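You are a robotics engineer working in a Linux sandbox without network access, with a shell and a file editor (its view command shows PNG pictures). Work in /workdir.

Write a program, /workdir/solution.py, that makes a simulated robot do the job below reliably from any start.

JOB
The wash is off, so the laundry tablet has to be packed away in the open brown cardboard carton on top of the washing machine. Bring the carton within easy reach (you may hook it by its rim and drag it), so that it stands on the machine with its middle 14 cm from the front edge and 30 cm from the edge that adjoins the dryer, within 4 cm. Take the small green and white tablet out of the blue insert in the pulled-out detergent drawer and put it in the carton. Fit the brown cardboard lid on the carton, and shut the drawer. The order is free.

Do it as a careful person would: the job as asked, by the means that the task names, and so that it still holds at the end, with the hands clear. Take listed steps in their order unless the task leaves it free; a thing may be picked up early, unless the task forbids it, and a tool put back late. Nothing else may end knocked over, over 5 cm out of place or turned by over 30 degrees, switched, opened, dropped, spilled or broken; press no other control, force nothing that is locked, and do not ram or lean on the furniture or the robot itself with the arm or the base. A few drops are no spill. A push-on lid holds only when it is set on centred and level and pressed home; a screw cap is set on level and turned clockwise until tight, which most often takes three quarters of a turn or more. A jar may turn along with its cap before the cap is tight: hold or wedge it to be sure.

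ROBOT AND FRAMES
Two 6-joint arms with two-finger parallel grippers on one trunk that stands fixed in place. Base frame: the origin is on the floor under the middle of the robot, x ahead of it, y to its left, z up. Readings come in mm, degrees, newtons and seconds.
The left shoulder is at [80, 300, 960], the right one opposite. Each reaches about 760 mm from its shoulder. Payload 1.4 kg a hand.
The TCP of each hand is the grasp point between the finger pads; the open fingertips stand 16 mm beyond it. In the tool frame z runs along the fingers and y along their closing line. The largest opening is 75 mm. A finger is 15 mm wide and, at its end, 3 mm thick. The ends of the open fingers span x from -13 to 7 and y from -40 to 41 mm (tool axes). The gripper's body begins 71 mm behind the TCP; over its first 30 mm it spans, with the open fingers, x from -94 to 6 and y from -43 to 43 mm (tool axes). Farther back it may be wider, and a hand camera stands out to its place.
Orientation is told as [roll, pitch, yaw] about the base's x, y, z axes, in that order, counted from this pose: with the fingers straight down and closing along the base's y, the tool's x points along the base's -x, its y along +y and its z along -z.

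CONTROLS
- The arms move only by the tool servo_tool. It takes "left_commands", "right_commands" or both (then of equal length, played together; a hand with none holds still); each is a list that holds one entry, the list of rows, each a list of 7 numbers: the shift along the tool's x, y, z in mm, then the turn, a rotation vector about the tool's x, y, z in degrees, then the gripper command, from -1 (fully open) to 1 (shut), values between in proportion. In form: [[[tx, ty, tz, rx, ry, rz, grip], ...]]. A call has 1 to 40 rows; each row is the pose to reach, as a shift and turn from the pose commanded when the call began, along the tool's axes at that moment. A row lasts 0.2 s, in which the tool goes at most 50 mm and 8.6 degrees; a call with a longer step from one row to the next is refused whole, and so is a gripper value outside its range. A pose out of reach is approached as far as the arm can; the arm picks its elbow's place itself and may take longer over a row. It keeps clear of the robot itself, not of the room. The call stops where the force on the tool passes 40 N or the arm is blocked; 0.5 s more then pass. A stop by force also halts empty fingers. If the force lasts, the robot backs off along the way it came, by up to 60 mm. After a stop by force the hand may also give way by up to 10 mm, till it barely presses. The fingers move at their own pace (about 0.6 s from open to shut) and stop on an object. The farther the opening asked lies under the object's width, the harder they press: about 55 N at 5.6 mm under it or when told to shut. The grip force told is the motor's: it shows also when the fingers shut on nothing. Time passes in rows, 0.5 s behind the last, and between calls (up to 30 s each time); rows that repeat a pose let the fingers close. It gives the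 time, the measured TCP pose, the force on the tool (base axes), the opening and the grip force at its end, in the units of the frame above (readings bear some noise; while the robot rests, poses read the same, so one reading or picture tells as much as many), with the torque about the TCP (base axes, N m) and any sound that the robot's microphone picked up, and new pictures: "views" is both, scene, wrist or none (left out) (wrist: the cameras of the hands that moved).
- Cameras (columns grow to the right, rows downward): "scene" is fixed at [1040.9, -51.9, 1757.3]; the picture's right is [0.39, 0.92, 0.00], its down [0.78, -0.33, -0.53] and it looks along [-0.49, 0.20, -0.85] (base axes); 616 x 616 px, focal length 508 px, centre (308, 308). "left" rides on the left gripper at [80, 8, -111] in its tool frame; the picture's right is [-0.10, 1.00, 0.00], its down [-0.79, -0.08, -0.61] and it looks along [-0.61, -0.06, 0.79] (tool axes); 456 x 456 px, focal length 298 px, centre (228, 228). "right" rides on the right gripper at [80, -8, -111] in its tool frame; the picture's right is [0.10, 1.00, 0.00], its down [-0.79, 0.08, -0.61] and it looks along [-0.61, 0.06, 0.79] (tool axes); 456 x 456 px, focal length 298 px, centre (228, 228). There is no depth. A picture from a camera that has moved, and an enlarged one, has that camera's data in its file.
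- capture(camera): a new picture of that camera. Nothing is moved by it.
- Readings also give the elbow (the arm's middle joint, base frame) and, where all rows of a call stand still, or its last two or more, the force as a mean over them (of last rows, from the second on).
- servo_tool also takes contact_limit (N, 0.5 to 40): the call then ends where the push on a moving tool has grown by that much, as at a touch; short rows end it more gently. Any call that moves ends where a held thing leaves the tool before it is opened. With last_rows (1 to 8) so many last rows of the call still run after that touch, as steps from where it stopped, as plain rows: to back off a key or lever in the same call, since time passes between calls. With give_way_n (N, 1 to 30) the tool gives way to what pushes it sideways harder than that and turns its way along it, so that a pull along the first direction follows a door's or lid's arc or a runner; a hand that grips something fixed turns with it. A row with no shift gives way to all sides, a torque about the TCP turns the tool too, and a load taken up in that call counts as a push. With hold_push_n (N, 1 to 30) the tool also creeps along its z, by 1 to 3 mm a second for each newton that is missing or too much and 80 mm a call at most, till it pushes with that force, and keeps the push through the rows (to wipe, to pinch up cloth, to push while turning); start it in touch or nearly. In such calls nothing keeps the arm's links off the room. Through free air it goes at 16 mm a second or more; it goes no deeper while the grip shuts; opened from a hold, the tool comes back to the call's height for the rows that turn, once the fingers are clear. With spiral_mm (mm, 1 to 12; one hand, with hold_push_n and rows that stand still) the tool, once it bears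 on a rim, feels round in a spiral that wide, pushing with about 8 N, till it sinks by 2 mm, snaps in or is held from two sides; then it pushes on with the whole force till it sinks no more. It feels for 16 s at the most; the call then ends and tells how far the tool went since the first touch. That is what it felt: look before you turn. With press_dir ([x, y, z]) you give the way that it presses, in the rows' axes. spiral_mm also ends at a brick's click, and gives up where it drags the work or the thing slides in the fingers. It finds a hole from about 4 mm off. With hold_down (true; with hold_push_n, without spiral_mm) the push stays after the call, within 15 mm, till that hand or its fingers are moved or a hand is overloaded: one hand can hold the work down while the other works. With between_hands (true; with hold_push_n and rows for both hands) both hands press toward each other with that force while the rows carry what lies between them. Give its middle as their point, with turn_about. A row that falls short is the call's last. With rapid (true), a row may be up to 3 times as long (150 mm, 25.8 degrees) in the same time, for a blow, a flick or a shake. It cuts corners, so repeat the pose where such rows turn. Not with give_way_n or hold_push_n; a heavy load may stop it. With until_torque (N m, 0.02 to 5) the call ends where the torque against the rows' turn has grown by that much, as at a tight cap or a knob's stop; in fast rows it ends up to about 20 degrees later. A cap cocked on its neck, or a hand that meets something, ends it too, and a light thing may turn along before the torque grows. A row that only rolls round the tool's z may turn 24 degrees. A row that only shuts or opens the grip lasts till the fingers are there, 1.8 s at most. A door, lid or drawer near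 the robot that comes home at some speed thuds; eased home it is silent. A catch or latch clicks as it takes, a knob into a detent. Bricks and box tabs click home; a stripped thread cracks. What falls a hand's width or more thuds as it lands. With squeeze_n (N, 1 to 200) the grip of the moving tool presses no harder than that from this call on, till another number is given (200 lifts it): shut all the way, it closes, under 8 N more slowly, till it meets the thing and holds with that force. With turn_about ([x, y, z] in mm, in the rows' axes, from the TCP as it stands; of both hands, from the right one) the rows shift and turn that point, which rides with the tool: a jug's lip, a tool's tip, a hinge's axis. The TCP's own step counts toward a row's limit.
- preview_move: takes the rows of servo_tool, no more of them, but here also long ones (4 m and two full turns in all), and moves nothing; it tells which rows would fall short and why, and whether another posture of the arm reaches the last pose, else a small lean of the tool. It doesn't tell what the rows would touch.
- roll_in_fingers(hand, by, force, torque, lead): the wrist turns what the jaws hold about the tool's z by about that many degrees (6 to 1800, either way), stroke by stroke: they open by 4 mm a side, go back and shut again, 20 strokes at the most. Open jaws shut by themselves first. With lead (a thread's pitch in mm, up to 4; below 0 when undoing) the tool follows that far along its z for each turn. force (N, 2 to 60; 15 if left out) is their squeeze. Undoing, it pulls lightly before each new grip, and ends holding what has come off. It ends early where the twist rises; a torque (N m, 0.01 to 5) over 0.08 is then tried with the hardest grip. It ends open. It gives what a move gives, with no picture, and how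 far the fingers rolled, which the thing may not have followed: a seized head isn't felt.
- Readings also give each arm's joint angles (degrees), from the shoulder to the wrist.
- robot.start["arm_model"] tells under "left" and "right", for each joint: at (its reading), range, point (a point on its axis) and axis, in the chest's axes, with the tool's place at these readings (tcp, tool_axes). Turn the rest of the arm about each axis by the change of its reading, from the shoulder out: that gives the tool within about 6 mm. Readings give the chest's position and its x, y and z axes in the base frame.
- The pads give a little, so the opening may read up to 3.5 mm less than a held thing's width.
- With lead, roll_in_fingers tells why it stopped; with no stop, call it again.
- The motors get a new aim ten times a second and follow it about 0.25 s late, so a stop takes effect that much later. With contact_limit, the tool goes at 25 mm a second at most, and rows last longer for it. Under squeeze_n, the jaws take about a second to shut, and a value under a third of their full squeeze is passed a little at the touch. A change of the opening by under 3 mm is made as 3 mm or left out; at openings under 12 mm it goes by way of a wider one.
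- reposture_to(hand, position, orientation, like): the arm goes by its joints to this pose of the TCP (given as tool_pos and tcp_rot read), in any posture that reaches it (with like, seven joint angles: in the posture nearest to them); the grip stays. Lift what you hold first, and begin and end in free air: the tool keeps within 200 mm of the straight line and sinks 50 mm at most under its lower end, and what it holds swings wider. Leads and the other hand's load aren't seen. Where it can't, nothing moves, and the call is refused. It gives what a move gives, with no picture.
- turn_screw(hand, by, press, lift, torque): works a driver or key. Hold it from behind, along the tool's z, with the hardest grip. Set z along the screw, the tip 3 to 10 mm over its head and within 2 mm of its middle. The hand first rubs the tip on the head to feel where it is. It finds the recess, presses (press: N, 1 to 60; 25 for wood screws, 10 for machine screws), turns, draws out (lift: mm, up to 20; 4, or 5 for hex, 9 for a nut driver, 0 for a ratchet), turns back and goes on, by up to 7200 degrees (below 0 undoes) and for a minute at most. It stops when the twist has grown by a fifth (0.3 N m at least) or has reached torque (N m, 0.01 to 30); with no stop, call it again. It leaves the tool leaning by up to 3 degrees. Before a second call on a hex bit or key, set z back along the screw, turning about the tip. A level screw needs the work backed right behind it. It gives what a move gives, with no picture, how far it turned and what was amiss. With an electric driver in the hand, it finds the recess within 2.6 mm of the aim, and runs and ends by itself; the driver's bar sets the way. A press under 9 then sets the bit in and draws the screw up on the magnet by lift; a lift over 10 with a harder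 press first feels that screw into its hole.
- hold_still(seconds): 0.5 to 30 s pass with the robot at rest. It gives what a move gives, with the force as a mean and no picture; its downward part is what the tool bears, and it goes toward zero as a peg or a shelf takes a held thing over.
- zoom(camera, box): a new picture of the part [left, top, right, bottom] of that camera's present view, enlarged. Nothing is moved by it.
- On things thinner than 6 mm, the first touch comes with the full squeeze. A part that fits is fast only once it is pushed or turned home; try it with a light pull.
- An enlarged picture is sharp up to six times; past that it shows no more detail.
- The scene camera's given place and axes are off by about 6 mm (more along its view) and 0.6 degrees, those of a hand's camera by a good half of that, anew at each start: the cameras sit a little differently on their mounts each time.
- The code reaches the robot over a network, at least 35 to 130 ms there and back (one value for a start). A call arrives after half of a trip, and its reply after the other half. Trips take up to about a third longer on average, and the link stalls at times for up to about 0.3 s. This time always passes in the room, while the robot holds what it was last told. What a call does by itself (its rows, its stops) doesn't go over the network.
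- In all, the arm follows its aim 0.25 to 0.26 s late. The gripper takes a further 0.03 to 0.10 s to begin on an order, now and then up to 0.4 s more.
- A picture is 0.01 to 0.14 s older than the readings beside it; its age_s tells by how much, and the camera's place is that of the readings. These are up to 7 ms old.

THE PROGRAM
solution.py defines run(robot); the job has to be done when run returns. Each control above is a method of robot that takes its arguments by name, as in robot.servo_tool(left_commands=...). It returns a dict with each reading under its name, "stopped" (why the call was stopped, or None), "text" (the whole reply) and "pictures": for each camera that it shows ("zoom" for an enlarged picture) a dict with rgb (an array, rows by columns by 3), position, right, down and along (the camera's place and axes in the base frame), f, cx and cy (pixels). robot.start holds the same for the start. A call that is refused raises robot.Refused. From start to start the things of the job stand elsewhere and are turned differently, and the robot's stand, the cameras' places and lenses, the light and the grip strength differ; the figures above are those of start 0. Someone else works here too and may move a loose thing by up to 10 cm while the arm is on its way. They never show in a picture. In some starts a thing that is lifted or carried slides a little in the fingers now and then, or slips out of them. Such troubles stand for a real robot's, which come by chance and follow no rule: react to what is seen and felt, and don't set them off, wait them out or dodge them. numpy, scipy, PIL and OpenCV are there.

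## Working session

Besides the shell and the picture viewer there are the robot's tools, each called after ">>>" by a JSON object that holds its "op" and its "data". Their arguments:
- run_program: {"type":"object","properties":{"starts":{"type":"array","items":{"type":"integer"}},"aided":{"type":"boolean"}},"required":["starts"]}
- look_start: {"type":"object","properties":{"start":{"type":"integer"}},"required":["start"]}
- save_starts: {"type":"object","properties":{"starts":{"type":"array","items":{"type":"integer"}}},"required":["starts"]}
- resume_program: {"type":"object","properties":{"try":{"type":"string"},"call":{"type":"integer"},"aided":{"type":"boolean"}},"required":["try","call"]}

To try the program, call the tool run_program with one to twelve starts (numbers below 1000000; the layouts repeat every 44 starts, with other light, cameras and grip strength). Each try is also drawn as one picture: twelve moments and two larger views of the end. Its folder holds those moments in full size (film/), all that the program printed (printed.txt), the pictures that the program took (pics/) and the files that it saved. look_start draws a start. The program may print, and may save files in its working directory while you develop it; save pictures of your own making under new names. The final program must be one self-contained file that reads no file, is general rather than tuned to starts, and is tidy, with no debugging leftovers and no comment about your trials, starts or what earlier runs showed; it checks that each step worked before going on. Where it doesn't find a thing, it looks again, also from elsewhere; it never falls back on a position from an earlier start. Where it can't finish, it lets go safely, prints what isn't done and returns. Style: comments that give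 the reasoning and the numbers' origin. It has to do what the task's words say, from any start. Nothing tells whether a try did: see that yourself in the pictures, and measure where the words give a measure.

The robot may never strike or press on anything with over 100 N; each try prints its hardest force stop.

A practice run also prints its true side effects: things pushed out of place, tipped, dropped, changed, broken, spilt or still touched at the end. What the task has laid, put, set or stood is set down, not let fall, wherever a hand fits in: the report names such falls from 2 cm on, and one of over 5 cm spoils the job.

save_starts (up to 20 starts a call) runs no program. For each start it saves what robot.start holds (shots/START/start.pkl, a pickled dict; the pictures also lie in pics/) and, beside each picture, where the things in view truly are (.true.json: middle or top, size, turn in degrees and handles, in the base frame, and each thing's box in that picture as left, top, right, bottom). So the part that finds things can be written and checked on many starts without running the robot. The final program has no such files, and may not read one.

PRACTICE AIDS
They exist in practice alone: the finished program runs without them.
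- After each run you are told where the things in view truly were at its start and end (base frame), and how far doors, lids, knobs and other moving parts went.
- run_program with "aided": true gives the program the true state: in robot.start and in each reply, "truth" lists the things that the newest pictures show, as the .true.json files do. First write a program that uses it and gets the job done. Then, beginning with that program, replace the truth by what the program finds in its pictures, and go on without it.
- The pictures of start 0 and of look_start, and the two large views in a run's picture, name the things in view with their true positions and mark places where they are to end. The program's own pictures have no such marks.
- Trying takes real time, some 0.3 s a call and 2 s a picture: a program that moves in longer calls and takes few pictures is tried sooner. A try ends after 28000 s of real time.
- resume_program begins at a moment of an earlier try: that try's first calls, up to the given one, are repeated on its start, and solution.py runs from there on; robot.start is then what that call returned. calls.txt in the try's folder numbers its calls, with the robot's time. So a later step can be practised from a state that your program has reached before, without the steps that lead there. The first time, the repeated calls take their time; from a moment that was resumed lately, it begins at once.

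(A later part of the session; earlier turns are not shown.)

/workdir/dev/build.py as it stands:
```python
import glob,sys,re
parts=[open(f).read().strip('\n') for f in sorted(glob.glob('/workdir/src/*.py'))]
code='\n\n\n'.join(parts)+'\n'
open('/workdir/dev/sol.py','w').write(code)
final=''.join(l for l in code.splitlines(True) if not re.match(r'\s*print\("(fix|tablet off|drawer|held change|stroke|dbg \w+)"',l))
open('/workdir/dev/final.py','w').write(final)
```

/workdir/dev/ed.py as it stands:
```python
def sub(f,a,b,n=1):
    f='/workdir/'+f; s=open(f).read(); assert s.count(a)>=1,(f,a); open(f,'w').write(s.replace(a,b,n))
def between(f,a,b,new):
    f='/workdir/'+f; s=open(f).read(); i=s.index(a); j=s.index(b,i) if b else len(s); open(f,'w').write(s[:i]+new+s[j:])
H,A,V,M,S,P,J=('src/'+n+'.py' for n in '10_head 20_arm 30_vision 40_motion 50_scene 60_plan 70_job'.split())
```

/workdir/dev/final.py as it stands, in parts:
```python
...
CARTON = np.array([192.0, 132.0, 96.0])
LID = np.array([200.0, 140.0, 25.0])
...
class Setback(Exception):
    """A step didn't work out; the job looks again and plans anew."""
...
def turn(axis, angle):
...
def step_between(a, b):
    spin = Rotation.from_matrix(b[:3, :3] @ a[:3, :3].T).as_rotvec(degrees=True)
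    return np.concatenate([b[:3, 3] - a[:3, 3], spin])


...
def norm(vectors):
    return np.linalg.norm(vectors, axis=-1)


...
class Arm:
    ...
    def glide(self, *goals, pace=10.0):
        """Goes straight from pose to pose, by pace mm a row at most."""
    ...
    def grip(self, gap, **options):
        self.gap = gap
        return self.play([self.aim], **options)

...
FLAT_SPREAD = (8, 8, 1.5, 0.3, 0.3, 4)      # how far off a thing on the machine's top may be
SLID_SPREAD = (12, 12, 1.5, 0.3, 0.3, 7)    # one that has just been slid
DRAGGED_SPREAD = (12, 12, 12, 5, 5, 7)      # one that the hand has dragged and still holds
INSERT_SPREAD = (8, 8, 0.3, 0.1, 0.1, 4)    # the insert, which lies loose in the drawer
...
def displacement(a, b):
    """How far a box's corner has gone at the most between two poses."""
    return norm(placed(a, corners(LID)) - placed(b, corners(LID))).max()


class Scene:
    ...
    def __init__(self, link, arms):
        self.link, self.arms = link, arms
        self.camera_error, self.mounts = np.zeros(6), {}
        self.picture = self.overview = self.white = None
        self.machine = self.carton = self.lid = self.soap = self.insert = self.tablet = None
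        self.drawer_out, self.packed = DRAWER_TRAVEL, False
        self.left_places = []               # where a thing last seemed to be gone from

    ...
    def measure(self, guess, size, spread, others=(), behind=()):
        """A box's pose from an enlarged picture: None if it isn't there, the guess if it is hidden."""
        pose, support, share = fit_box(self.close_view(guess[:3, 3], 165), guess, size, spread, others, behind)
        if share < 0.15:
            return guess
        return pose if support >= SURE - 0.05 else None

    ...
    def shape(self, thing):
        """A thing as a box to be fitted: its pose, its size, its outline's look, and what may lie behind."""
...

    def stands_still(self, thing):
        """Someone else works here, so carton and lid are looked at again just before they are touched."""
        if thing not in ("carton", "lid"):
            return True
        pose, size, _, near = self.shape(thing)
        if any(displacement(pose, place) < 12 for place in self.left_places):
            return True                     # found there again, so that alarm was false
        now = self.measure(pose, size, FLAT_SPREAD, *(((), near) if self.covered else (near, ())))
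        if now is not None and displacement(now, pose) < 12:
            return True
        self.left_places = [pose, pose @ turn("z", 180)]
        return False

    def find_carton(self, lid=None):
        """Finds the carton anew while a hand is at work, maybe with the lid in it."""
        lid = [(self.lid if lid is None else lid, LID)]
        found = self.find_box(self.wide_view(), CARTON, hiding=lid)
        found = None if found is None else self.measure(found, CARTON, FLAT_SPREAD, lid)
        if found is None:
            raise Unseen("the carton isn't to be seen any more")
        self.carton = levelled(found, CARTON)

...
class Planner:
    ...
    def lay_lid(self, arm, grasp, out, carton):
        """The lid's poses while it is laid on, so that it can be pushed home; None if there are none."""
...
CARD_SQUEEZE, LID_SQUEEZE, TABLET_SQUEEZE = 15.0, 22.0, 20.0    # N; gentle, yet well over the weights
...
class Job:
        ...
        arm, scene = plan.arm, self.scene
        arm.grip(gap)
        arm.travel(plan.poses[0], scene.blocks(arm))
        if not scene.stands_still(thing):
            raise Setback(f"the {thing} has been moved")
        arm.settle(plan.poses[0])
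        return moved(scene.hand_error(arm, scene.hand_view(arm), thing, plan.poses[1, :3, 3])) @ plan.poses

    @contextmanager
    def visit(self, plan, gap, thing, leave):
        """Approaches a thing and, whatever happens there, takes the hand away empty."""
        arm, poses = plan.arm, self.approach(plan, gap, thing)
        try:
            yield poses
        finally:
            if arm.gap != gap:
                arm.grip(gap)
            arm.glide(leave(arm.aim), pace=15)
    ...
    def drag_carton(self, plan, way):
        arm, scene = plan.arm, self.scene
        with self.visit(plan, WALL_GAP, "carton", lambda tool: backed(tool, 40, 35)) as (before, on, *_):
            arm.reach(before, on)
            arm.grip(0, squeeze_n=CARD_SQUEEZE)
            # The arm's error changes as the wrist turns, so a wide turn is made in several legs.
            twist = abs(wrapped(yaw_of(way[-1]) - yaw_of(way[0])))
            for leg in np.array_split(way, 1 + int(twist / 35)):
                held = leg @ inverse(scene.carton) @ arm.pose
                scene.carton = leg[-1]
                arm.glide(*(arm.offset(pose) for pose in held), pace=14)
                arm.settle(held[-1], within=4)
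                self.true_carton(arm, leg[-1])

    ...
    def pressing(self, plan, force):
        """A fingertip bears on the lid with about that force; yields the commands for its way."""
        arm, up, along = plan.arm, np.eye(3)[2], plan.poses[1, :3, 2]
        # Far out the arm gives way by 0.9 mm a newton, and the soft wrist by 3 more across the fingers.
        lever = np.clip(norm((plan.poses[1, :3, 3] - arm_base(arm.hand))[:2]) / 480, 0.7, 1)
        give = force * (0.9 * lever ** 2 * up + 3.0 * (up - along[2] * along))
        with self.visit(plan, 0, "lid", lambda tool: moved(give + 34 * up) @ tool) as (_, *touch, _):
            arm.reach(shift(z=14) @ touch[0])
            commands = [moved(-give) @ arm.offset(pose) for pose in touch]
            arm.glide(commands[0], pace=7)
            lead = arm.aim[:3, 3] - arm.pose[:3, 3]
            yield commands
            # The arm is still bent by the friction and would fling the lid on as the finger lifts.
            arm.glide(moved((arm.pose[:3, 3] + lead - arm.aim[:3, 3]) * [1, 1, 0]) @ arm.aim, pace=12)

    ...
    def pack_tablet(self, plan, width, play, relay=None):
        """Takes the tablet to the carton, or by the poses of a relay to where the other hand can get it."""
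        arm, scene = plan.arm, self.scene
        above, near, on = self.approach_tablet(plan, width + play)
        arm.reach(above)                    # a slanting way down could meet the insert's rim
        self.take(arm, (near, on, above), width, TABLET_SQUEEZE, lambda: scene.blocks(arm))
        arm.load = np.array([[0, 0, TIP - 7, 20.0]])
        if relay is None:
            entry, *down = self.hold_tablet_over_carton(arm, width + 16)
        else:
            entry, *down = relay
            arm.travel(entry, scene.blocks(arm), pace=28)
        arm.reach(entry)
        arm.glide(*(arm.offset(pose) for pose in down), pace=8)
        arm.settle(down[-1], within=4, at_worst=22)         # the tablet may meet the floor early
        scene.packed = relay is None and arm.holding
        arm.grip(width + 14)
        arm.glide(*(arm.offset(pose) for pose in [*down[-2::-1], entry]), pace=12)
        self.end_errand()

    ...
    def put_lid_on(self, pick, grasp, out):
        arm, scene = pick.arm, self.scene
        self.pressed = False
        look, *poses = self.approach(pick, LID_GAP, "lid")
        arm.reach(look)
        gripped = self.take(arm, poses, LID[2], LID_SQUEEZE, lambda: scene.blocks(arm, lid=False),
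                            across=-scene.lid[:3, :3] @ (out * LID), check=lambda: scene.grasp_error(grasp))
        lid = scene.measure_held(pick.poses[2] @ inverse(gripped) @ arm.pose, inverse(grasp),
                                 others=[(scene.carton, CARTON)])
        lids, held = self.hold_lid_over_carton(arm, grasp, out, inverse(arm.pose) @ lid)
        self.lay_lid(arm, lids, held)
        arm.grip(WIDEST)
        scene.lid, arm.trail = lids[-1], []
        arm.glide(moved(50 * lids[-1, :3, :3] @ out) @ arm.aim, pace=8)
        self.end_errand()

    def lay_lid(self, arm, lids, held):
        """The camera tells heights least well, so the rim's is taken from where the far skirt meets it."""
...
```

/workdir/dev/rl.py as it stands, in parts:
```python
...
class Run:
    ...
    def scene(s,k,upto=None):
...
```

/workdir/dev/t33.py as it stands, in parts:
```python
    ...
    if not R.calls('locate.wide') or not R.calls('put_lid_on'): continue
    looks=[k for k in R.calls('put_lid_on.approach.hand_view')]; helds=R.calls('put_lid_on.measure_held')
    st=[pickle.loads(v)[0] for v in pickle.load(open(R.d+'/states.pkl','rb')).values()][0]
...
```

```bash
cd /workdir/src; sed -n 308,400p 50_scene.py; cat ../dev/solution_wrap.py; cat ../dev/judge.py
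```

```text
    def sight_tablet(self, view, least=0.25):
        """The tablet's pose, on whatever it lies on, if a patch matches it that well."""
        green, blue = (cv2.GaussianBlur(image / (view.bright + 0.15), (0, 0), 1.5) for image in (view.green, view.blue))
        surfaces = ((TOP + LID[2], self.on_lid), (TOP, self.on_top), (INSERT_FLOOR, self.in_drawer))
        fits = [self.place_tablet(view, patch, floor) for patch in blobs(green > 0.17) for floor, holds in surfaces
                if holds(view.on_level(patch.mean(0), floor + TABLET[2]) - [0, 0, TABLET[2]])]
        if not (self.packed or any(match > least for _, match in fits)):
            # Fallen back upside down, it shows as white in the blue, where no rim or panel is in the way.
            inside = view.outline(self.insert @ shift(z=INSERT[2] / 2), (INSERT - 16) * [1, 1, 0]) & (view.cover > 1e5)
            for pose, size in (self.drawer_blocks(self.drawer_out)[0], self.body):
                inside &= ~view.outline(pose, size + 8)
            fits = [fit_tablet(view, patch, INSERT_FLOOR) for patch in blobs(inside & (blue < 0.12))]
            fits = [(pose @ turn("x", 180), match) for pose, match in fits if match > 0.25]
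        pose, match = max(fits, key=lambda fit: fit[1], default=(None, 0))
        if match <= least:
            return None
        # One that is partly hidden and hasn't moved is better known from before.
        stayed = match < WHOLE and self.tablet is not None and norm(pose[:3, 3] - self.tablet[:3, 3]) < 12
        return self.tablet if stayed else pose

    def find_tablet(self):
        """Looks all over the machine, then closely; a tablet out of sight stays where it was seen."""
        seen = self.sight_tablet(self.overview)
        if seen is not None or not self.packed:
            view = self.close_view((self.insert if seen is None else seen)[:3, 3], 100)
            closer = self.sight_tablet(view)
            seen = seen if closer is None else closer
            panel = self.drawer_blocks(self.drawer_out)[0]
            insert, support, _ = fit_box(view, self.insert, INSERT, INSERT_SPREAD, [panel], look=BLUE_EDGE)
            if support >= SURE - 0.15:      # its round corners bear nothing out
                self.insert = standing(*insert[:2, 3], self.insert[2, 3], yaw_of(insert))
        self.note_tablet(seen)

    def check_drawer(self):
        """A drawer whose blue insert still shows isn't shut."""
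        y = np.arange(-INSERT_HALF, FRONT, 5.0)
        spots = placed(self.machine, np.stack([0 * y, y, 0 * y + INSERT_RIM], -1))
        blue = sample(cv2.GaussianBlur(self.overview.blue, (0, 0), 1.5), self.overview.pixels(spots)) > 0.09
        if blue.sum() > 2:
            self.drawer_out = max(self.drawer_out, DRAWER_TRAVEL - INSERT_HALF - y[blue].min())

    def note_tablet(self, seen):
        if seen is not None:
            self.tablet, self.packed = seen, self.in_carton(seen[:3, 3])

    # -- places

    def local(self, points):
        return placed(inverse(self.machine), np.reshape(points, (-1, 3))).reshape(np.shape(points))

    def inset(self, points):
        """How far points lie within the machine's flat top, seen from above."""
        x, y = np.moveaxis(self.local(points)[..., :2], -1, 0)
        return np.min([x - LEFT, RIGHT - x, y - SHOULDER, BACK - y], 0)

    def on_top(self, point):
        return self.inset(point) > 0

    def on_lid(self, point):
        return self.lid is not None and distance_to([(self.lid, LID)], point[None])[0] < 3

    def in_carton(self, point):
        return distance_to([(self.carton, CARTON)], point[None])[0] < 0

    def in_drawer(self, point):
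        x, y, _ = self.local(point)
        return abs(x) < PANEL_HALF and PANEL_FACE < y < FRONT

    def footing(self, poses, size, load=(0.0, 0.0)):
        """How far an upright box may be out of place before a load on it tips it off the top.

        The load must lie within the part of the outline that the top bears.  That part shrinks at
        a stroke when a side slips over an edge, so it is tried on smaller tops too.
        """
        run = np.linspace(-0.5, 0.5, 25)
        ring = np.array([p for t in run for p in ((t, -0.5, 0), (t, 0.5, 0), (-0.5, t, 0), (0.5, t, 0))]) * size
        ways = np.radians(np.arange(0, 360, 7.5))
        reach = np.float32((ring[:, :2] - load) @ np.array([np.cos(ways), np.sin(ways)]))
        inset = self.inset(placed(poses, ring))[..., None]
        return np.min([less + np.maximum(np.where(inset > less, reach, -100).max(-2).min(-1), 0)
                       for less in (0, 8, 16, 24)], 0)

    def way(self, start, end, size, other):
        """Poses that take a box over the top past another and the small things, straight or in a bow."""
        loose = self.tablet is not None and not self.packed and self.tablet[2, 3] < TOP + TABLET[2]
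        tablet = (self.tablet, TABLET) if loose and self.on_top(self.tablet[:3, 3]) else None
        run = np.linspace(0, 1, 11)
        step = end[:3, 3] - start[:3, 3]
        aside = np.cross([0, 0, 1], step) / max(norm(step), 1)
        yaws = yaw_of(start) + run * wrapped(yaw_of(end) - yaw_of(start))
        for bow in (0, 35, -35, 70, -70, 120, -120):
            spots = start[:3, 3] + np.outer(run, step) + np.outer(4 * bow * run * (1 - run), aside)
            poses = standing(*spots.T, yaws)
import sys; sys.path.insert(0,'/workdir/dev'); from wrap import run
"distance of the carton from its goal, from a run's traces"
import sys,glob,re,numpy as np
from rl import Run
for d in sorted(glob.glob('/workdir/runs/'+sys.argv[1]+'_*')):
    r=Run(d.split('/')[-1]); T0=r.truth(4); T=r.truth(10**6)
    t=T0['laundry tablet']; a=np.radians(t['yaw']+90); R=np.array([[np.cos(a),-np.sin(a)],[np.sin(a),np.cos(a)]])
    c,l=T['keepsake box'],T['keepsake box lid']
    print(d.split('/')[-1],'off',(R.T@(np.array(c['centre'][:2])-t['centre'][:2])-[179,238]).round(),'lid',np.subtract(l['centre'],c['centre']),'lean',sum('leant' in x for x in r.lines),'meet',sum('would meet' in x for x in r.lines),'thud',sum('thud' in x for x in r.lines))
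```

```bash
cd /workdir/dev; cat > e1.py <<'EOF'
from ed import *
sub(S,"self.left_places = []               # where a thing last seemed to be gone from",
      'self.left_places = {"carton": [], "lid": []}        # where each last seemed to be gone from')
sub(S,"# one that the hand has dragged and still holds","# one that the hand is on, and may have dragged")
between(S,"    def stands_still","    def find_carton",'''    def stands_still(self, thing, touched=False):
        """Someone else works here, so carton and lid are looked at again as the hand comes near, and
        once more when it has touched them, which shifts them a little."""
        if thing not in self.left_places:
            return True
        pose, size, _, near = self.shape(thing)
        if any(displacement(pose, place) < 12 for place in self.left_places[thing]):
            return True                     # found there again, so that alarm was false
        spread, most = (DRAGGED_SPREAD, 28) if touched else (FLAT_SPREAD, 12)
        now = self.measure(pose, size, spread, *(((), near) if self.covered else (near, ())))
        print("dbg still", thing, touched, self.covered, None if now is None else (round(displacement(now, pose)), step_between(pose, now).round()))
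        if now is not None and displacement(now, pose) < most:
            return True
        self.left_places[thing] = [pose, pose @ turn("z", 180)]
        return False

    def carton_under(self, lid):
        """Whether a lid that has been laid may be let go: not if the carton is to be seen elsewhere."""
        if self.measure(self.carton, CARTON, SLID_SPREAD, [(lid, LID)]) is None:
            print("dbg under: not seen")
            with suppress(Unseen):
                self.find_carton(lid)
        return norm(self.carton[:2, 3] - lid[:2, 3]) < CARTON[1] / 3

''')
sub(J,'''    @contextmanager
    def visit(''','''    def look_once_more(self, touched):
        """Before a thing is moved: a hand that has missed it, or the other one in its way, would sweep them off."""
        for thing in ("lid",) if self.scene.covered else ("carton", "lid"):
            if not self.scene.stands_still(thing, thing == touched):
                raise Setback(f"the {thing} has been moved")

    @contextmanager
    def visit(''')
sub(J,'''            arm.grip(0, squeeze_n=CARD_SQUEEZE)
''','''            arm.grip(0, squeeze_n=CARD_SQUEEZE)
            self.look_once_more("carton")
''')
sub(J,'''            arm.glide(commands[0], pace=7)
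''','''            arm.glide(commands[0], pace=7)
            self.look_once_more("lid")
''')
sub(J,"scene.packed = relay is None and arm.holding",'scene.packed = relay is None and arm.holding and scene.stands_still("carton", touched=True)')
sub(J,'''        self.lay_lid(arm, lids, held)
''','''        self.lay_lid(arm, lids, held)
        if not scene.carton_under(lids[-1]):
            raise Setback("the carton has been moved from under the lid")
''')
EOF
python3 e1.py; python3 build.py; awk 'length>120' final.py; python3 unused.py; grep -n "print(" final.py; cp solution_wrap.py ../solution.py; cat wrap.py
```

```text
1215:            print("dbg under: not seen")
2384:                print("Setback:", setback)
2398:        print("Not done: " + "; ".join(missing) if missing else "Done.")
"development wrapper: logs the calls, the steps and the truth; restores the state on a resume"
import sys,pickle,glob,os,time,traceback
import numpy as np
import sol
from sol import *
np.set_printoptions(linewidth=220,suppress=True)
NAMES={'keepsake box':'carton','keepsake box lid':'lid','laundry tablet':'tablet','washing machine detergent drawer':'drawer','detergent insert':'insert','laundry soap bar':'soap'}
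class Proxy:
    def __init__(s,robot): s.r=robot; s.start=robot.start; s.Refused=robot.Refused; s.log=[]; s.T={}; s.n=0; s.job=None; s.note(robot.start); s.trace=open('trace.txt','w')
    def note(s,r):
        ch=[]
        for t in r.get('truth',[]) or []:
            k=NAMES.get(t['name'])
            if k:
                v=(t.get('centre'),t.get('yaw'),t.get('tilt'))
                if k not in s.T or v!=(s.T[k].get('centre'),s.T[k].get('yaw'),s.T[k].get('tilt')): ch.append(f"{k} {v}")
                s.T[k]=t
        return ch
    def __getattr__(s,name):
        def f(**k):
            r=getattr(s.r,name)(**k); s.n+=1; s.log.append((name,k,r)); ch=s.note(r)
            who=[x.name for x in traceback.extract_stack() if x.filename.endswith('sol.py')][2:-1]
            line=f"{s.n} {'.'.join(who)} "
            for h in HANDS:
                if h+'_commands' in k:
                    extra=[l for l in r['text'].split('\n') if not l.startswith(('left_','right_','chest','time_s')) and 'joints allow' not in l]
                    line+=f"{h[0]} x{len(k[h+'_commands'][0])} t{r['time_s']} {r[h+'_tool_pos']} {r[h+'_tcp_rot']} F{r[h+'_wrist_force']} gap {r[h+'_finger_gap']} {r[h+'_grip_force']} {r['stopped'] or ''} {extra or ''}"
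            print(line,*ch,file=s.trace,flush=True)
            return r
        return f
def err(p,t,period=180):
    if p is None or t is None: return None
    return np.append(p[:3,3]-t['centre'],wrapped(yaw_of(p)-t['yaw'],period)).round(1).tolist()
def where(sc,p): return None if p is None else f"({sc.local(p[:3,3])[0]:.0f},{sc.local(p[:3,3])[1]:.0f},{wrapped(yaw_of(p)-yaw_of(sc.machine),180):.0f})"
SC=('mounts','camera_error','white','machine','carton','lid','soap','insert','tablet','drawer_out','packed')
def run(robot,verbose=True,prepare=None):
    P=Proxy(robot); job=Job(P); sc=job.scene; states={}
    ns=job.next_step; steps=[]; notes=open('notes.txt','w')
    def note(*a):
        print(*a,file=notes,flush=True); print('#',*a,file=P.trace,flush=True)
        if str(a[0]).startswith(('Setback','Done','Not')): steps.append('<'+' '.join(map(str,a)).replace('Setback: ','')[:90]+'>')
    sol.print=note
    def key(r): return (round(r['time_s'],1),*r['left_tool_pos'],*r['right_tool_pos'])
    def next_step():
        states[key(job.link.readings)]=pickle.dumps(({k:getattr(sc,k) for k in SC},{k:v for k,v in job.__dict__.items() if k not in('link','arms','scene','planner','next_step','get_bearings')},{h:(a.aim,a.gap) for h,a in job.arms.items()}))
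        pickle.dump(states,open('states.pkl','wb'))
        t=time.process_time(); st=ns()
        e=' '.join(f"{k}{err(getattr(sc,k),P.T.get(k))}" for k in ('carton','lid','tablet') if k in P.T and not(k=='tablet' and sc.packed))
        d=''
        if st and len(st)>1 and isinstance(st[1],Plan) and st[1].arm:
            d=f"{st[1].arm.hand} c{st[1].cost:.0f} dip{np.degrees(np.arcsin(-st[1].poses[1][2,2])):.0f}"
            if len(st)>2 and isinstance(st[2],np.ndarray) and st[2].ndim==3: d+=' to '+where(sc,st[2][-1])
        steps.append(f"{st[0].__name__.split('_')[0] if st else 'end'}{P.n}")
        note(f"[{P.n}] C{where(sc,sc.carton)} L{where(sc,sc.lid)} {e} -> {st and st[0].__name__} {d} {time.process_time()-t:.0f}s")
        return st
    job.next_step=next_step
    if robot.start['time_s']>1 and not getattr(prepare,'own',0):
        best=(1e9,None)
        for f in sorted(glob.glob('/workdir/runs/*/states.pkl')):
            for k,v in pickle.load(open(f,'rb')).items():
                d=np.abs(np.subtract(k,key(robot.start))).sum()
                if d<=best[0]: best=(d,v,f)
        print('state',round(best[0],1),best[2],key(robot.start))
        a,b,c=pickle.loads(best[1]); sc.__dict__.update(a); job.__dict__.update(b)
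        for h in c: job.arms[h].aim,job.arms[h].gap=c[h]
    if prepare: prepare(job)
    try: job.work()
    finally:
        print(*steps)
        for n,k,r in P.log:
            for p in r.get('pictures',{}).values(): p['rgb']=np.asarray(p['rgb'],np.uint8)
        pickle.dump(P.log,open('log.pkl','wb'))
```

>>> {"op": "run_program", "data": {"starts": [446,443,445,454,467,441,425,469], "aided": true}}

```text
start 446: the program ran to its end; ended at 297 s after 207 calls; force stops 0; side effects: none; picture: runs/062_start446/film.png
truly, at the start (base frame, mm): keepsake box middle [732.0, 395.0, 898.0], turned -19.0 degrees; washing machine top top [590.0, 260.0, 850.0], turned -90.0 degrees; laundry tablet middle [404.0, -58.0, 754.0], turned -90.0 degrees; keepsake box lid middle [411.0, 251.0, 862.0], turned 13.0 degrees; washing machine detergent drawer middle [404.0, -83.0, 763.0], slid to 170.0 (shut 0.0, open 170.0); detergent insert middle [404.0, -58.0, 766.0], turned 0.0 degrees; washing machine programme dial middle [582.0, 19.0, 779.0], turned to 0.0 degrees (shut 0.0, open 300.0)
truly, at the end (base frame, mm): keepsake box middle [584.0, 180.0, 898.0], turned -47.0 degrees; washing machine top top [590.0, 260.0, 850.0], turned -90.0 degrees; keepsake box lid middle [582.0, 179.0, 936.0], turned -47.0 degrees; washing machine detergent drawer middle [404.0, 87.0, 763.0], slid to 0.0 (shut 0.0, open 170.0)
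truly, parts that move: washing machine detergent drawer slides from 0 (shut) to 170 (open) mm: 170 at the start, 0 to 170 on the way, 0 at the end; washing machine programme dial turns from 0 (shut) to 300 (open) degrees: 0 at the start, 0 to 0 on the way, 0 at the end; washing machine start key slides from 0 (shut) to 2 (open) mm: -0 at the start, -0 to -0 on the way, -0 at the end; washing machine power key slides from 0 (shut) to 2 (open) mm: -0 at the start, -0 to -0 on the way, -0 at the end; washing machine door turns from 0 (shut) to 125 (open) degrees: 0 at the start, 0 to 0 on the way, 0 at the end
drag12 pack33 shut65 slide85 drag102 put122 nudge155 press170 slide186 end207 <Done.>

start 443: the program ran to its end; ended at 286 s after 207 calls; force stops 0; side effects: none; picture: runs/062_start443/film.png
truly, at the start (base frame, mm): keepsake box middle [672.0, 358.0, 898.0], turned 8.0 degrees; washing machine top top [590.0, 260.0, 850.0], turned -90.0 degrees; laundry tablet middle [404.0, -58.0, 754.0], turned -90.0 degrees; keepsake box lid middle [392.0, 199.0, 862.0], turned 73.0 degrees; washing machine detergent drawer middle [404.0, -83.0, 763.0], slid to 170.0 (shut 0.0, open 170.0); detergent insert middle [404.0, -58.0, 766.0], turned 0.0 degrees; washing machine programme dial middle [582.0, 19.0, 779.0], turned to 0.0 degrees (shut 0.0, open 300.0)
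truly, at the end (base frame, mm): keepsake box middle [608.0, 180.0, 898.0], turned 76.0 degrees; keepsake box lid middle [609.0, 182.0, 936.0], turned 76.0 degrees; washing machine detergent drawer middle [404.0, 87.0, 763.0], slid to 0.0 (shut 0.0, open 170.0)
truly, parts that move: washing machine detergent drawer slides from 0 (shut) to 170 (open) mm: 170 at the start, 0 to 170 on the way, 0 at the end; washing machine programme dial turns from 0 (shut) to 300 (open) degrees: 0 at the start, 0 to 0 on the way, 0 at the end; washing machine door turns from 0 (shut) to 125 (open) degrees: 0 at the start, 0 to 0 on the way, 0 at the end; washing machine start key slides from 0 (shut) to 2 (open) mm: -0 at the start, -0 to -0 on the way, -0 at the end; washing machine power key slides from 0 (shut) to 2 (open) mm: -0 at the start, -0 to -0 on the way, -0 at the end
pack12 shut40 slide64 drag84 drag110 put132 nudge175 press191 end207 <Done.>

start 445: the program ran to its end; ended at 311 s after 222 calls; force stops 0; side effects: none; picture: runs/062_start445/film.png
truly, at the start (base frame, mm): keepsake box middle [740.0, -496.0, 898.0], turned -141.0 degrees; washing machine top top [686.0, -318.0, 850.0], turned 135.0 degrees; laundry tablet middle [593.0, 38.0, 754.0], turned 135.0 degrees; keepsake box lid middle [874.0, -246.0, 862.0], turned 175.0 degrees; washing machine detergent drawer middle [575.0, 56.0, 763.0], slid to 170.0 (shut 0.0, open 170.0); laundry soap bar middle [493.0, -436.0, 864.0], turned 135.0 degrees; detergent insert middle [593.0, 38.0, 766.0], turned -135.0 degrees; tumble dryer cord middle [569.0, -769.0, 781.0]; tumble dryer plug middle [583.0, -781.0, 1080.0], turned -135.0 degrees; washing machine cord middle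 [648.0, -703.0, 777.0]
truly, at the end (base frame, mm): keepsake box middle [633.0, -275.0, 898.0], turned -170.0 degrees; keepsake box lid middle [634.0, -275.0, 936.0], turned -170.0 degrees; washing machine detergent drawer middle [695.0, -64.0, 763.0], slid to 0.0 (shut 0.0, open 170.0); laundry soap bar middle [493.0, -436.0, 864.0], turned 135.0 degrees
truly, parts that move: washing machine detergent drawer slides from 0 (shut) to 170 (open) mm: 170 at the start, -0 to 170 on the way, 0 at the end; washing machine door turns from 0 (shut) to 125 (open) degrees: 0 at the start, 0 to 0 on the way, 0 at the end; washing machine programme dial turns from 0 (shut) to 300 (open) degrees: 0 at the start, 0 to 0 on the way, 0 at the end
slide12 <the finger has slipped on the lid> slide32 drag52 pack76 shut107 drag124 put146 nudge190 press206 end222 <Done.>

start 454: the program ran to its end; ended at 270 s after 206 calls; force stops 1, the hardest at 40 N; side effects: none; picture: runs/062_start454/film.png
truly, at the start (base frame, mm): keepsake box middle [615.0, -346.0, 898.0], turned -158.0 degrees; washing machine top top [686.0, -318.0, 850.0], turned 135.0 degrees; laundry tablet middle [593.0, 38.0, 754.0], turned 135.0 degrees; keepsake box lid middle [741.0, -141.0, 862.0], turned 161.0 degrees; washing machine detergent drawer middle [575.0, 56.0, 763.0], slid to 170.0 (shut 0.0, open 170.0); laundry soap bar middle [400.0, -343.0, 864.0], turned 135.0 degrees; washing machine power key middle [350.0, -325.0, 775.0], slid to -0.0 (shut 0.0, open 2.0); washing machine start key middle [389.0, -286.0, 775.0], slid to -0.0 (shut 0.0, open 2.0); washing machine programme dial middle [521.0, -142.0, 779.0], turned to 0.0 degrees (shut 0.0, open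 300.0); detergent insert middle [593.0, 38.0, 766.0], turned -135.0 degrees
truly, at the end (base frame, mm): keepsake box middle [626.0, -272.0, 898.0], turned -172.0 degrees; washing machine top top [686.0, -318.0, 850.0], turned 135.0 degrees; keepsake box lid middle [625.0, -272.0, 936.0], turned -173.0 degrees; washing machine detergent drawer middle [695.0, -64.0, 763.0], slid to -0.0 (shut 0.0, open 170.0); laundry soap bar middle [400.0, -343.0, 864.0], turned 135.0 degrees
truly, parts that move: washing machine detergent drawer slides from 0 (shut) to 170 (open) mm: 170 at the start, -0 to 170 on the way, -0 at the end; washing machine power key slides from 0 (shut) to 2 (open) mm: -0 at the start, -0 to -0 on the way, -0 at the end; washing machine start key slides from 0 (shut) to 2 (open) mm: -0 at the start, -0 to -0 on the way, -0 at the end; washing machine programme dial turns from 0 (shut) to 300 (open) degrees: 0 at the start, 0 to 0 on the way, 0 at the end; washing machine door turns from 0 (shut) to 125 (open) degrees: 0 at the start, 0 to 0 on the way, 0 at the end
slide12 <the lid has been moved> slide30 pack55 shut85 drag111 put137 nudge177 press192 end206 <Done.>

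start 467: the program ran to its end; ended at 293 s after 224 calls; force stops 0; side effects: none; picture: runs/062_start467/film.png
truly, at the start (base frame, mm): keepsake box middle [317.0, 736.0, 898.0], turned 117.0 degrees; washing machine top top [375.0, 672.0, 850.0], turned -45.0 degrees; laundry tablet middle [468.0, 315.0, 754.0], turned -45.0 degrees; keepsake box lid middle [214.0, 539.0, 862.0], turned -54.0 degrees; washing machine detergent drawer middle [486.0, 297.0, 763.0], slid to 170.0 (shut 0.0, open 170.0)
truly, at the end (base frame, mm): keepsake box middle [432.0, 610.0, 898.0], turned 160.0 degrees; keepsake box lid middle [430.0, 609.0, 936.0], turned -20.0 degrees; washing machine detergent drawer middle [366.0, 418.0, 763.0], slid to -0.0 (shut 0.0, open 170.0)
truly, parts that move: washing machine detergent drawer slides from 0 (shut) to 170 (open) mm: 170 at the start, -0 to 170 on the way, -0 at the end; washing machine programme dial turns from 0 (shut) to 300 (open) degrees: 0 at the start, 0 to 0 on the way, 0 at the end; washing machine door turns from 0 (shut) to 125 (open) degrees: 0 at the start, 0 to 0 on the way, 0 at the end; washing machine start key slides from 0 (shut) to 2 (open) mm: -0 at the start, -0 to -0 on the way, -0 at the end; washing machine power key slides from 0 (shut) to 2 (open) mm: -0 at the start, -0 to -0 on the way, -0 at the end; tumble dryer programme dial turns from 0 (shut) to 210 (open) degrees: 0 at the start, 0 to 0 on the way, 0 at the end
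pack12 shut44 slide89 <the lid has been moved> slide96 drag116 put147 nudge180 press195 slide210 <the finger has slipped on the lid> end224 <Done.>

start 441: the program ran to its end; ended at 309 s after 238 calls; force stops 0; side effects: none; picture: runs/062_start441/film.png
truly, at the start (base frame, mm): keepsake box middle [743.0, 327.0, 898.0], turned 96.0 degrees; washing machine top top [640.0, 310.0, 850.0], turned -90.0 degrees; laundry tablet middle [454.0, -8.0, 754.0], turned -90.0 degrees; keepsake box lid middle [467.0, 380.0, 862.0], turned -34.0 degrees; washing machine detergent drawer middle [454.0, -33.0, 763.0], slid to 170.0 (shut 0.0, open 170.0); detergent insert middle [454.0, -8.0, 766.0], turned 0.0 degrees; washing machine programme dial middle [632.0, 69.0, 779.0], turned to 0.0 degrees (shut 0.0, open 300.0)
truly, at the end (base frame, mm): keepsake box middle [624.0, 216.0, 898.0], turned 128.0 degrees; keepsake box lid middle [624.0, 214.0, 936.0], turned -52.0 degrees; washing machine detergent drawer middle [454.0, 137.0, 763.0], slid to 0.0 (shut 0.0, open 170.0)
truly, parts that move: washing machine detergent drawer slides from 0 (shut) to 170 (open) mm: 170 at the start, -0 to 170 on the way, 0 at the end; washing machine programme dial turns from 0 (shut) to 300 (open) degrees: 0 at the start, 0 to 0 on the way, 0 at the end; washing machine start key slides from 0 (shut) to 2 (open) mm: -0 at the start, -0 to -0 on the way, -0 at the end; washing machine power key slides from 0 (shut) to 2 (open) mm: -0 at the start, -0 to -0 on the way, -0 at the end; washing machine drum turns from 0 (shut) to 360 (open) degrees: 0 at the start, 0 to 0 on the way, 0 at the end; washing machine door turns from 0 (shut) to 125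 (open) degrees: 0 at the start, 0 to 0 on the way, 0 at the end
drag12 pack39 shut68 slide105 drag126 put166 nudge209 press224 end238 <Done.>

start 425: the program ran to its end; ended at 286 s after 231 calls; force stops 0; side effects: none; picture: runs/062_start425/film.png
truly, at the start (base frame, mm): keepsake box middle [316.0, 824.0, 898.0], turned -67.0 degrees; washing machine top top [375.0, 672.0, 850.0], turned -45.0 degrees; laundry tablet middle [468.0, 315.0, 754.0], turned -45.0 degrees; keepsake box lid middle [183.0, 644.0, 862.0], turned 148.0 degrees; washing machine detergent drawer middle [486.0, 297.0, 763.0], slid to 170.0 (shut 0.0, open 170.0); detergent insert middle [468.0, 315.0, 766.0], turned 45.0 degrees; washing machine programme dial middle [540.0, 496.0, 779.0], turned to 0.0 degrees (shut 0.0, open 300.0); washing machine door middle [549.0, 494.0, 510.0], turned to 0.0 degrees (shut 0.0, open 125.0)
truly, at the end (base frame, mm): keepsake box middle [405.0, 608.0, 898.0], turned 5.0 degrees; keepsake box lid middle [404.0, 610.0, 936.0], turned -175.0 degrees; washing machine detergent drawer middle [366.0, 418.0, 763.0], slid to -0.0 (shut 0.0, open 170.0)
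truly, parts that move: washing machine detergent drawer slides from 0 (shut) to 170 (open) mm: 170 at the start, -0 to 170 on the way, -0 at the end; washing machine programme dial turns from 0 (shut) to 300 (open) degrees: 0 at the start, 0 to 0 on the way, 0 at the end; washing machine door turns from 0 (shut) to 125 (open) degrees: 0 at the start, 0 to 0 on the way, 0 at the end; washing machine start key slides from 0 (shut) to 2 (open) mm: -0 at the start, -0 to -0 on the way, -0 at the end; washing machine power key slides from 0 (shut) to 2 (open) mm: -0 at the start, -0 to -0 on the way, -0 at the end; tumble dryer programme dial turns from 0 (shut) to 210 (open) degrees: 0 at the start, 0 to 0 on the way, 0 at the end
pack12 shut40 slide87 drag112 put158 nudge199 press218 end231 <Done.>

start 469: the program ran to its end; ended at 278 s after 216 calls; force stops 0; side effects: none; picture: runs/062_start469/film.png
truly, at the start (base frame, mm): keepsake box middle [316.0, 824.0, 898.0], turned -67.0 degrees; washing machine top top [375.0, 672.0, 850.0], turned -45.0 degrees; laundry tablet middle [468.0, 315.0, 754.0], turned -45.0 degrees; keepsake box lid middle [183.0, 644.0, 862.0], turned 148.0 degrees; washing machine detergent drawer middle [486.0, 297.0, 763.0], slid to 170.0 (shut 0.0, open 170.0); detergent insert middle [468.0, 315.0, 766.0], turned 45.0 degrees; washing machine programme dial middle [540.0, 496.0, 779.0], turned to 0.0 degrees (shut 0.0, open 300.0)
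truly, at the end (base frame, mm): keepsake box middle [428.0, 586.0, 898.0], turned 9.0 degrees; keepsake box lid middle [428.0, 587.0, 936.0], turned -171.0 degrees; washing machine detergent drawer middle [366.0, 418.0, 763.0], slid to -0.0 (shut 0.0, open 170.0)
truly, parts that move: washing machine detergent drawer slides from 0 (shut) to 170 (open) mm: 170 at the start, -0 to 170 on the way, -0 at the end; washing machine programme dial turns from 0 (shut) to 300 (open) degrees: 0 at the start, 0 to 0 on the way, 0 at the end; washing machine door turns from 0 (shut) to 125 (open) degrees: 0 at the start, 0 to 0 on the way, 0 at the end; washing machine start key slides from 0 (shut) to 2 (open) mm: -0 at the start, -0 to -0 on the way, -0 at the end; washing machine power key slides from 0 (shut) to 2 (open) mm: -0 at the start, -0 to -0 on the way, -0 at the end; tumble dryer programme dial turns from 0 (shut) to 210 (open) degrees: 0 at the start, 0 to 0 on the way, 0 at the end
pack12 shut44 slide91 drag112 put150 nudge189 press203 end216 <Done.>
```

```bash
cd /workdir/runs; for d in 062_*; do echo $d; grep -h "dbg still.* True \|dbg under\|still.*None" $d/notes.txt | sed 's/dbg still //; s/array//; s/\.//g; s/  */ /g' | tr '\n' ';'; echo; done; grep -n -B9 -A2 "Setback" 062_start454/trace.txt 062_start467/trace.txt | cut -d- -f2- | cut -c1-230 | head -50
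```

```text
062_start425
carton True False (4, ([-1, 0, -4, -0, 0, 0]));lid True False (7, ([-3, 0, -6, 0, 0, -0]));carton True False (6, ([-2, 3, -4, 0, 0, 1]));lid False True (1, ([-1, -0, -0, -0, 0, -0]));lid False True (7, ([-5, 0, -4, -0, 0, -0]));lid True True (8, ([-5, 0, -5, -1, -0, -0]));
062_start441
carton True False (8, ([ 3, 2, -1, -3, -0, 1]));carton True False (8, ([ 0, -0, -6, 1, 1, -0]));lid True False (6, ([ 0, 2, -4, 0, 0, 0]));carton True False (15, ([ 4, -5, 7, -3, 1, 2]));dbg under: not seen;lid False True (1, ([ 0, 0, -1, 0, 0, 0]));lid False True (1, ([-0, -0, 0, -0, -0, 0]));lid True True (4, ([-1, -1, 0, 0, -1, -0]));
062_start443
carton True False (2, ([-0, 0, -1, -0, -0, 0]));lid True False (2, ([-0, 0, -1, -0, -0, -0]));carton True False (3, ([ 1, -2, -0, -0, -0, -0]));carton True False (1, ([ 1, 0, -1, 0, -0, -0]));lid False True (0, ([-0, 0, -0, 0, 0, -0]));lid False True (1, ([-0, -0, -0, -0, 0, 0]));lid True True (2, ([-1, -0, -1, -0, 0, 0]));
062_start445
lid True False (4, ([ 0, -0, -3, -0, 0, -0]));lid True False (5, ([-0, -0, -4, 0, 1, -0]));carton True False (4, ([-1, 0, -0, 1, -1, 1]));carton True False (3, ([ 1, 0, -2, -0, -0, -0]));carton True False (4, ([ 2, -1, -2, 1, 0, -1]));lid False True (3, ([ 2, 0, 0, 0, 1, -0]));lid False True (0, ([ 0, 0, 0, -0, 0, -0]));lid True True (2, ([-0, -0, -1, -0, 0, -0]));
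062_start446
carton True False (5, ([ 2, 2, 1, 2, -1, -1]));carton True False (1, ([ 0, -0, -1, -0, 0, -0]));lid True False (5, ([-1, 1, -4, 0, 0, 0]));carton True False (4, ([-0, -2, 0, 1, -0, -0]));lid False True (2, ([ 1, -1, 1, -0, -0, -0]));lid False True (2, ([ 1, -1, -0, 1, 0, -0]));lid True True (4, ([-1, -0, -2, 0, 1, -0]));lid False True (3, ([ 1, -2, -1, 0, 0, 0]));lid True True (4, ([-0, -0, -1, 0, 1, -0]));
062_start454
lid True False None;lid True False (19, ([13, 7, -9, 0, 0, 1]));carton True False (2, ([-0, -0, -1, -1, 0, 0]));carton True False (4, ([ 1, -2, -1, -0, 0, -1]));lid False True (1, ([-0, -1, 1, 0, -0, -0]));lid False True (1, ([-0, -0, 0, 0, -0, 0]));lid True True (6, ([ 4, 1, -3, -0, -1, 0]));
062_start467
carton True False (5, ([-1, 1, -4, 0, 0, -0]));lid False False None;lid True False (18, ([-11, 4, -10, 0, 1, -1]));carton True False (5, ([-1, 2, -4, 0, 0, -0]));lid False True (0, ([ 0, -0, 0, 0, 0, -0]));lid False True (0, ([-0, 0, -0, 0, 0, 0]));lid True True (16, ([10, -6, 8, 0, -1, -0]));lid False True (1, ([ 1, -0, 0, 0, -0, 0]));lid True True (1, ([ 1, 0, 0, 0, 0, -0]));
062_start469
carton True False (3, ([ 0, 0, -3, -0, 0, -0]));lid True False (1, ([ 0, -0, -1, -0, 0, -0]));carton True False (6, ([-2, 1, -5, -0, 0, 0]));lid False True (0, ([-0, 0, -0, -0, 0, 0]));lid False True (7, ([ 4, -3, 3, 1, 1, 0]));lid True True (5, ([ 2, -1, 1, 1, 1, 0]));
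22-# fix lid 1.0 [ 3.  4. -0.]
23-20 slide_lid.pressing.reach.glide.play r x4 t28.4 [687.0, -149.0, 906.0] [37.9, 0.0, -98.9] F[-0.2, -1.2, 2.5] gap 0.0 43.6   lid ([770.0, -192.0, 862.0], 161.0, 0)
24-21 slide_lid.pressing.reach.settle.glide.play r x1 t29.2 [687.0, -148.7, 903.0] [38.0, 0.0, -98.9] F[0.2, -0.5, 1.7] gap 0.0 43.3  
25-22 slide_lid.pressing.glide.play r x5 t30.8 [689.1, -146.4, 889.7] [41.8, 1.6, -99.4] F[7.1, 1.1, 3.6] gap 0.0 43.2   lid ([775.0, -191.0, 862.0], 161.0, 0)
26-23 slide_lid.pressing.look_once_more.stands_still.measure.close_view 
27-# dbg still carton False False (2, array([-0., -0., -1., -1.,  0.,  0.]))
28-24 slide_lid.pressing.look_once_more.stands_still.measure.close_view 
29-# dbg still lid True False None
30-25 slide_lid.pressing.visit.glide.play r x4 t32.4 [685.8, -148.6, 917.3] [38.1, 0.0, -99.4] F[-9.7, -2.8, 0.0] gap 0.0 42.7   lid ([771.0, -191.0, 862.0], 162.0, 0)
062_start454/trace.txt:31:# Setback: the lid has been moved
32-26 stand_back.travel.play r x21 t37.2 [270.1, -376.7, 1235.8] [-0.5, -60.6, -19.8] F[2.0, 1.0, 1.1] gap 0.0 43.5  
33-27 survey.wide_view 
-
95-86 stand_back.travel.play r x32 t114.2 [333.1, -399.4, 1173.9] [0.2, -45.7, -19.7] F[2.0, -1.6, 4.6] gap 0.0 35.1  
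96-87 survey.wide_view 
97-88 survey.<genexpr>.find_apart.measure_standing.<genexpr>.<genexpr>.measure.close_view 
98-89 survey.<genexpr>.find_apart.measure_standing.<genexpr>.<genexpr>.measure.close_view 
99-# [89] C(190,408,72) L(-23,341,81) carton[-3.8, 4.1, 0.0, 0.4] lid[-4.0, 2.4, 0.5, -0.1] -> slide_lid left c3 dip78 to (50,124,81) 2s
100-90 slide_lid.pressing.visit.approach.grip.play l x1 t119.8 [269.4, 376.9, 1234.4] [-0.1, -60.4, 20.1] F[0.8, -0.9, 2.2] gap 0.0 38.8  
101-91 slide_lid.pressing.visit.approach.travel.play l x13 t123.0 [185.7, 570.5, 934.6] [0.4, -12.5, 41.8] F[0.2, -2.2, 1.0] gap 0.0 38.1   lid ([179.0, 587.0, 862.0], -55.0, 0)
102-92 slide_lid.pressing.visit.approach.stands_still.measure.close_view  lid ([179.0, 587.0, 863.0], -55.0, 0)
103-# dbg still lid False False None
062_start467/trace.txt:104:# Setback: the lid has been moved
105-93 stand_back.travel.play l x13 t126.2 [270.4, 376.6, 1233.9] [0.6, -60.0, 19.3] F[-0.5, 2.0, -2.1] gap 0.0 38.9   lid ([160.0, 614.0, 862.0], -54.0, 0)
106-94 survey.wide_view 
-
257-# fix lid 1.0 [ 7. -7. -0.]
258-215 slide_lid.pressing.reach.glide.play l x4 t281.2 [568.8, 692.5, 975.7] [-50.6, -0.1, 128.4] F[1.0, 1.5, 2.2] gap 0.0 26.4  
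259-216 slide_lid.pressing.reach.settle.glide.play l x1 t282.2 [570.9, 689.8, 967.1] [-50.3, 0.4, 128.6] F[-6.2, -5.4, -1.3] gap 0.0 26.5  
260-217 slide_lid.pressing.glide.play l x6 t283.9 [571.1, 691.0, 949.6] [-53.7, 0.3, 129.0] F[2.3, 1.9, 2.9] gap 0.0 26.3   lid ([480.0, 647.0, 936.0], -18.0, 0)
261-218 slide_lid.pressing.look_once_more.stands_still.measure.close_view 
262-# dbg still lid True True (1, array([ 1.,  0.,  0.,  0.,  0., -0.]))
263-219 slide_lid.glide.play l x11 t287.0 [521.5, 654.3, 949.1] [-54.5, 0.5, 129.1] F[6.7, 3.0, 2.1] gap 0.0 26.5   carton ([433.0, 611.0, 898.0], 160.0, 0) lid ([432.0, 611.0, 936.0], -20.0, 0)
264-220 slide_lid.follow_lid.measure_covered.close_view 
265-221 slide_lid.pressing.visit.glide.play l x4 t289.1 [518.6, 651.5, 968.9] [-48.4, 0.5, 128.9] F[-2.4, -2.8, -3.9] gap 0.0 26.7   carton ([432.0, 610.0, 898.0], 160.0, 0) lid ([430.0, 609.0, 936.0], -20.0, 0)
062_start467/trace.txt:266:# Setback: the finger has slipped on the lid
267-222 stand_back.travel.play l x15 t292.6 [271.7, 375.9, 1232.0] [-0.3, -60.2, 20.7] F[0.7, 3.3, -4.3] gap 0.0 26.1  
268-223 survey.wide_view 
```

```bash
cd /workdir/runs; grep -B9 -A8 "dbg under" 062_start441/trace.txt | sed 's/put_lid_on.//' | cut -c1-250; grep -B3 -A1 "force\b" 062_start454/trace.txt | cut -c1-260; cat ../dev/rl.py
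```

```text
195 lay_lid.lower.glide.play r x6 t243.7 [512.2, 207.9, 962.2] [-89.3, 9.8, 155.2] F[-3.2, -2.9, 1.2] gap 24.5 18.5   lid ([581.0, 223.0, 967.0], -54.0, 11)
196 lay_lid.lower.glide.play r x2 t244.7 [512.2, 207.8, 958.4] [-89.7, 10.0, 155.1] F[-3.9, -2.6, 2.6] gap 24.5 18.7   lid ([581.0, 223.0, 964.0], -54.0, 11)
# dbg rise -3.7
197 lay_lid.reach.glide.play r x2 t245.7 [514.2, 206.2, 949.9] [-93.1, 11.3, 154.9] F[-4.5, -2.8, 2.8] gap 24.5 18.5   lid ([583.0, 221.0, 959.0], -55.0, 13)
198 lay_lid.reach.glide.play r x3 t246.9 [524.4, 194.8, 951.3] [-93.4, 11.9, 155.4] F[3.1, 3.9, -1.8] gap 24.5 18.2   carton ([616.0, 225.0, 898.0], 127.0, 0) tablet ([633.0, 219.0, 862.0], -47.0, 0) lid ([592.0, 210.0, 961.0], -54.0, 14)
199 lay_lid.reach.settle.glide.play r x1 t248.0 [524.2, 190.5, 950.3] [-93.8, 12.0, 155.3] F[4.4, 7.0, -2.4] gap 24.5 18.7   carton ([617.0, 224.0, 898.0], 128.0, 0) tablet ([634.0, 218.0, 862.0], -46.0, 0) lid ([592.0, 206.0, 960.0], -54.0, 14)
200 lay_lid.lower.glide.play r x7 t250.0 [530.3, 180.9, 944.4] [-96.5, 5.2, 155.1] F[-3.5, -2.6, 1.9] gap 24.5 17.9   carton ([621.0, 214.0, 898.0], 127.0, 0) tablet ([639.0, 208.0, 862.0], -46.0, 0) lid ([599.0, 196.0, 950.0], -53.0, 9)
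201 lay_lid.lower.glide.play r x2 t251.0 [530.2, 180.6, 942.5] [-97.1, 5.4, 155.1] F[-3.6, -2.0, 3.1] gap 24.5 18.1   lid ([599.0, 196.0, 950.0], -53.0, 10)
202 carton_under.measure.close_view 
# dbg under: not seen
203 carton_under.find_carton.wide_view 
204 carton_under.find_carton.measure.close_view 
205 grip.play r x1 t252.9 [533.4, 177.7, 940.0] [-97.0, 5.1, 154.4] F[-2.7, -2.4, 2.0] gap 74.9 0.0   lid ([599.0, 196.0, 944.0], -53.0, 12)
206 glide.play r x7 t254.9 [500.8, 145.7, 938.2] [-99.0, 5.4, 153.2] F[4.1, 4.0, -1.1] gap 74.9 0.1  
207 stand_back.travel.play r x27 t261.2 [331.7, -393.5, 1167.5] [-0.1, -44.8, -19.2] F[-0.1, 1.0, -1.3] gap 74.9 0.0  
208 survey.wide_view 
209 survey.<genexpr>.find_covered.measure_covered.close_view 
# [209] C(170,224,-53) L(147,204,-53) carton[16.9, 1.8, 0.0, 0.2] lid[16.4, -0.1, -3.8, -0.0] -> nudge_lid right c0 dip4 0s
101 shut_drawer.glide.play l x2 t133.0 [688.4, 37.8, 783.7] [-8.8, -79.8, -47.7] F[-24.0, 13.6, 9.5] gap 0.0 37.3  
102 shut_drawer.glide.play l x2 t134.0 [688.3, 37.4, 783.7] [-8.6, -79.9, -47.9] F[-22.9, 14.4, 9.9] gap 0.0 37.0  
103 shut_drawer.glide.play l x2 t135.0 [688.2, 37.2, 783.6] [-8.3, -79.9, -48.2] F[-18.6, 15.2, 8.3] gap 0.0 37.2  
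104 shut_drawer.glide.play l x2 t136.3 [683.9, 35.9, 785.1] [-13.5, -80.0, -44.8] F[-3.6, 1.7, 1.1] gap 0.0 0.5 stopped in row 2 (left hand): the force on the tool passed its limit at 40 N (the readings are from after the stop); the commanded pose is now the m
# drawer -8.4 [-3.6  1.7  1.1]
"helpers to replay run logs"
import sys,pickle,glob,re
sys.path.insert(0,'/workdir/dev')
from sol import *
import viz
np.set_printoptions(linewidth=200,suppress=True,precision=2)
class Run:
    def __init__(s,name):
        s.d='/workdir/runs/'+name; s.log=pickle.load(open(s.d+'/log.pkl','rb')); s.lines=open(s.d+'/trace.txt').read().split('\n')
    def calls(s,w): return [int(l.split()[0]) for l in s.lines if w in l and l[0]!='#']
    def pic(s,k): return list(s.log[k-1][2]['pictures'].values())[0]
    def truth(s,k):
        T={}
        for n,_,r in s.log[:k]:
            for t in r.get('truth') or []: T[t['name']]=t
        return T
    def scene(s,k,upto=None):
        "a scene whose robot replays the log from call k on; the machine is located as in the run"
        run=s
        class R:
            class Refused(Exception): pass
            n=k-1
            def capture(r,camera): r.n+=1; return run.log[r.n-1][2]
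            def zoom(r,camera,box): r.n+=1; return run.log[r.n-1][2]
        def readings(k): return next(r for n,_,r in s.log[:k][::-1] if 'left_tool_pos' in r and n=='servo_tool')
        r=R(); r.start=dict(readings(k)); r.start['pictures']=viz.load(0)[0]['pictures']
        l=Link(r); sc=Scene(l,{h:Arm(l,h) for h in HANDS})
        c=s.calls('locate.wide')[-1]; r.n=c-1; l.readings=readings(c); sc.locate()
        r.n=k-1; l.readings=readings(k)
        return sc
```

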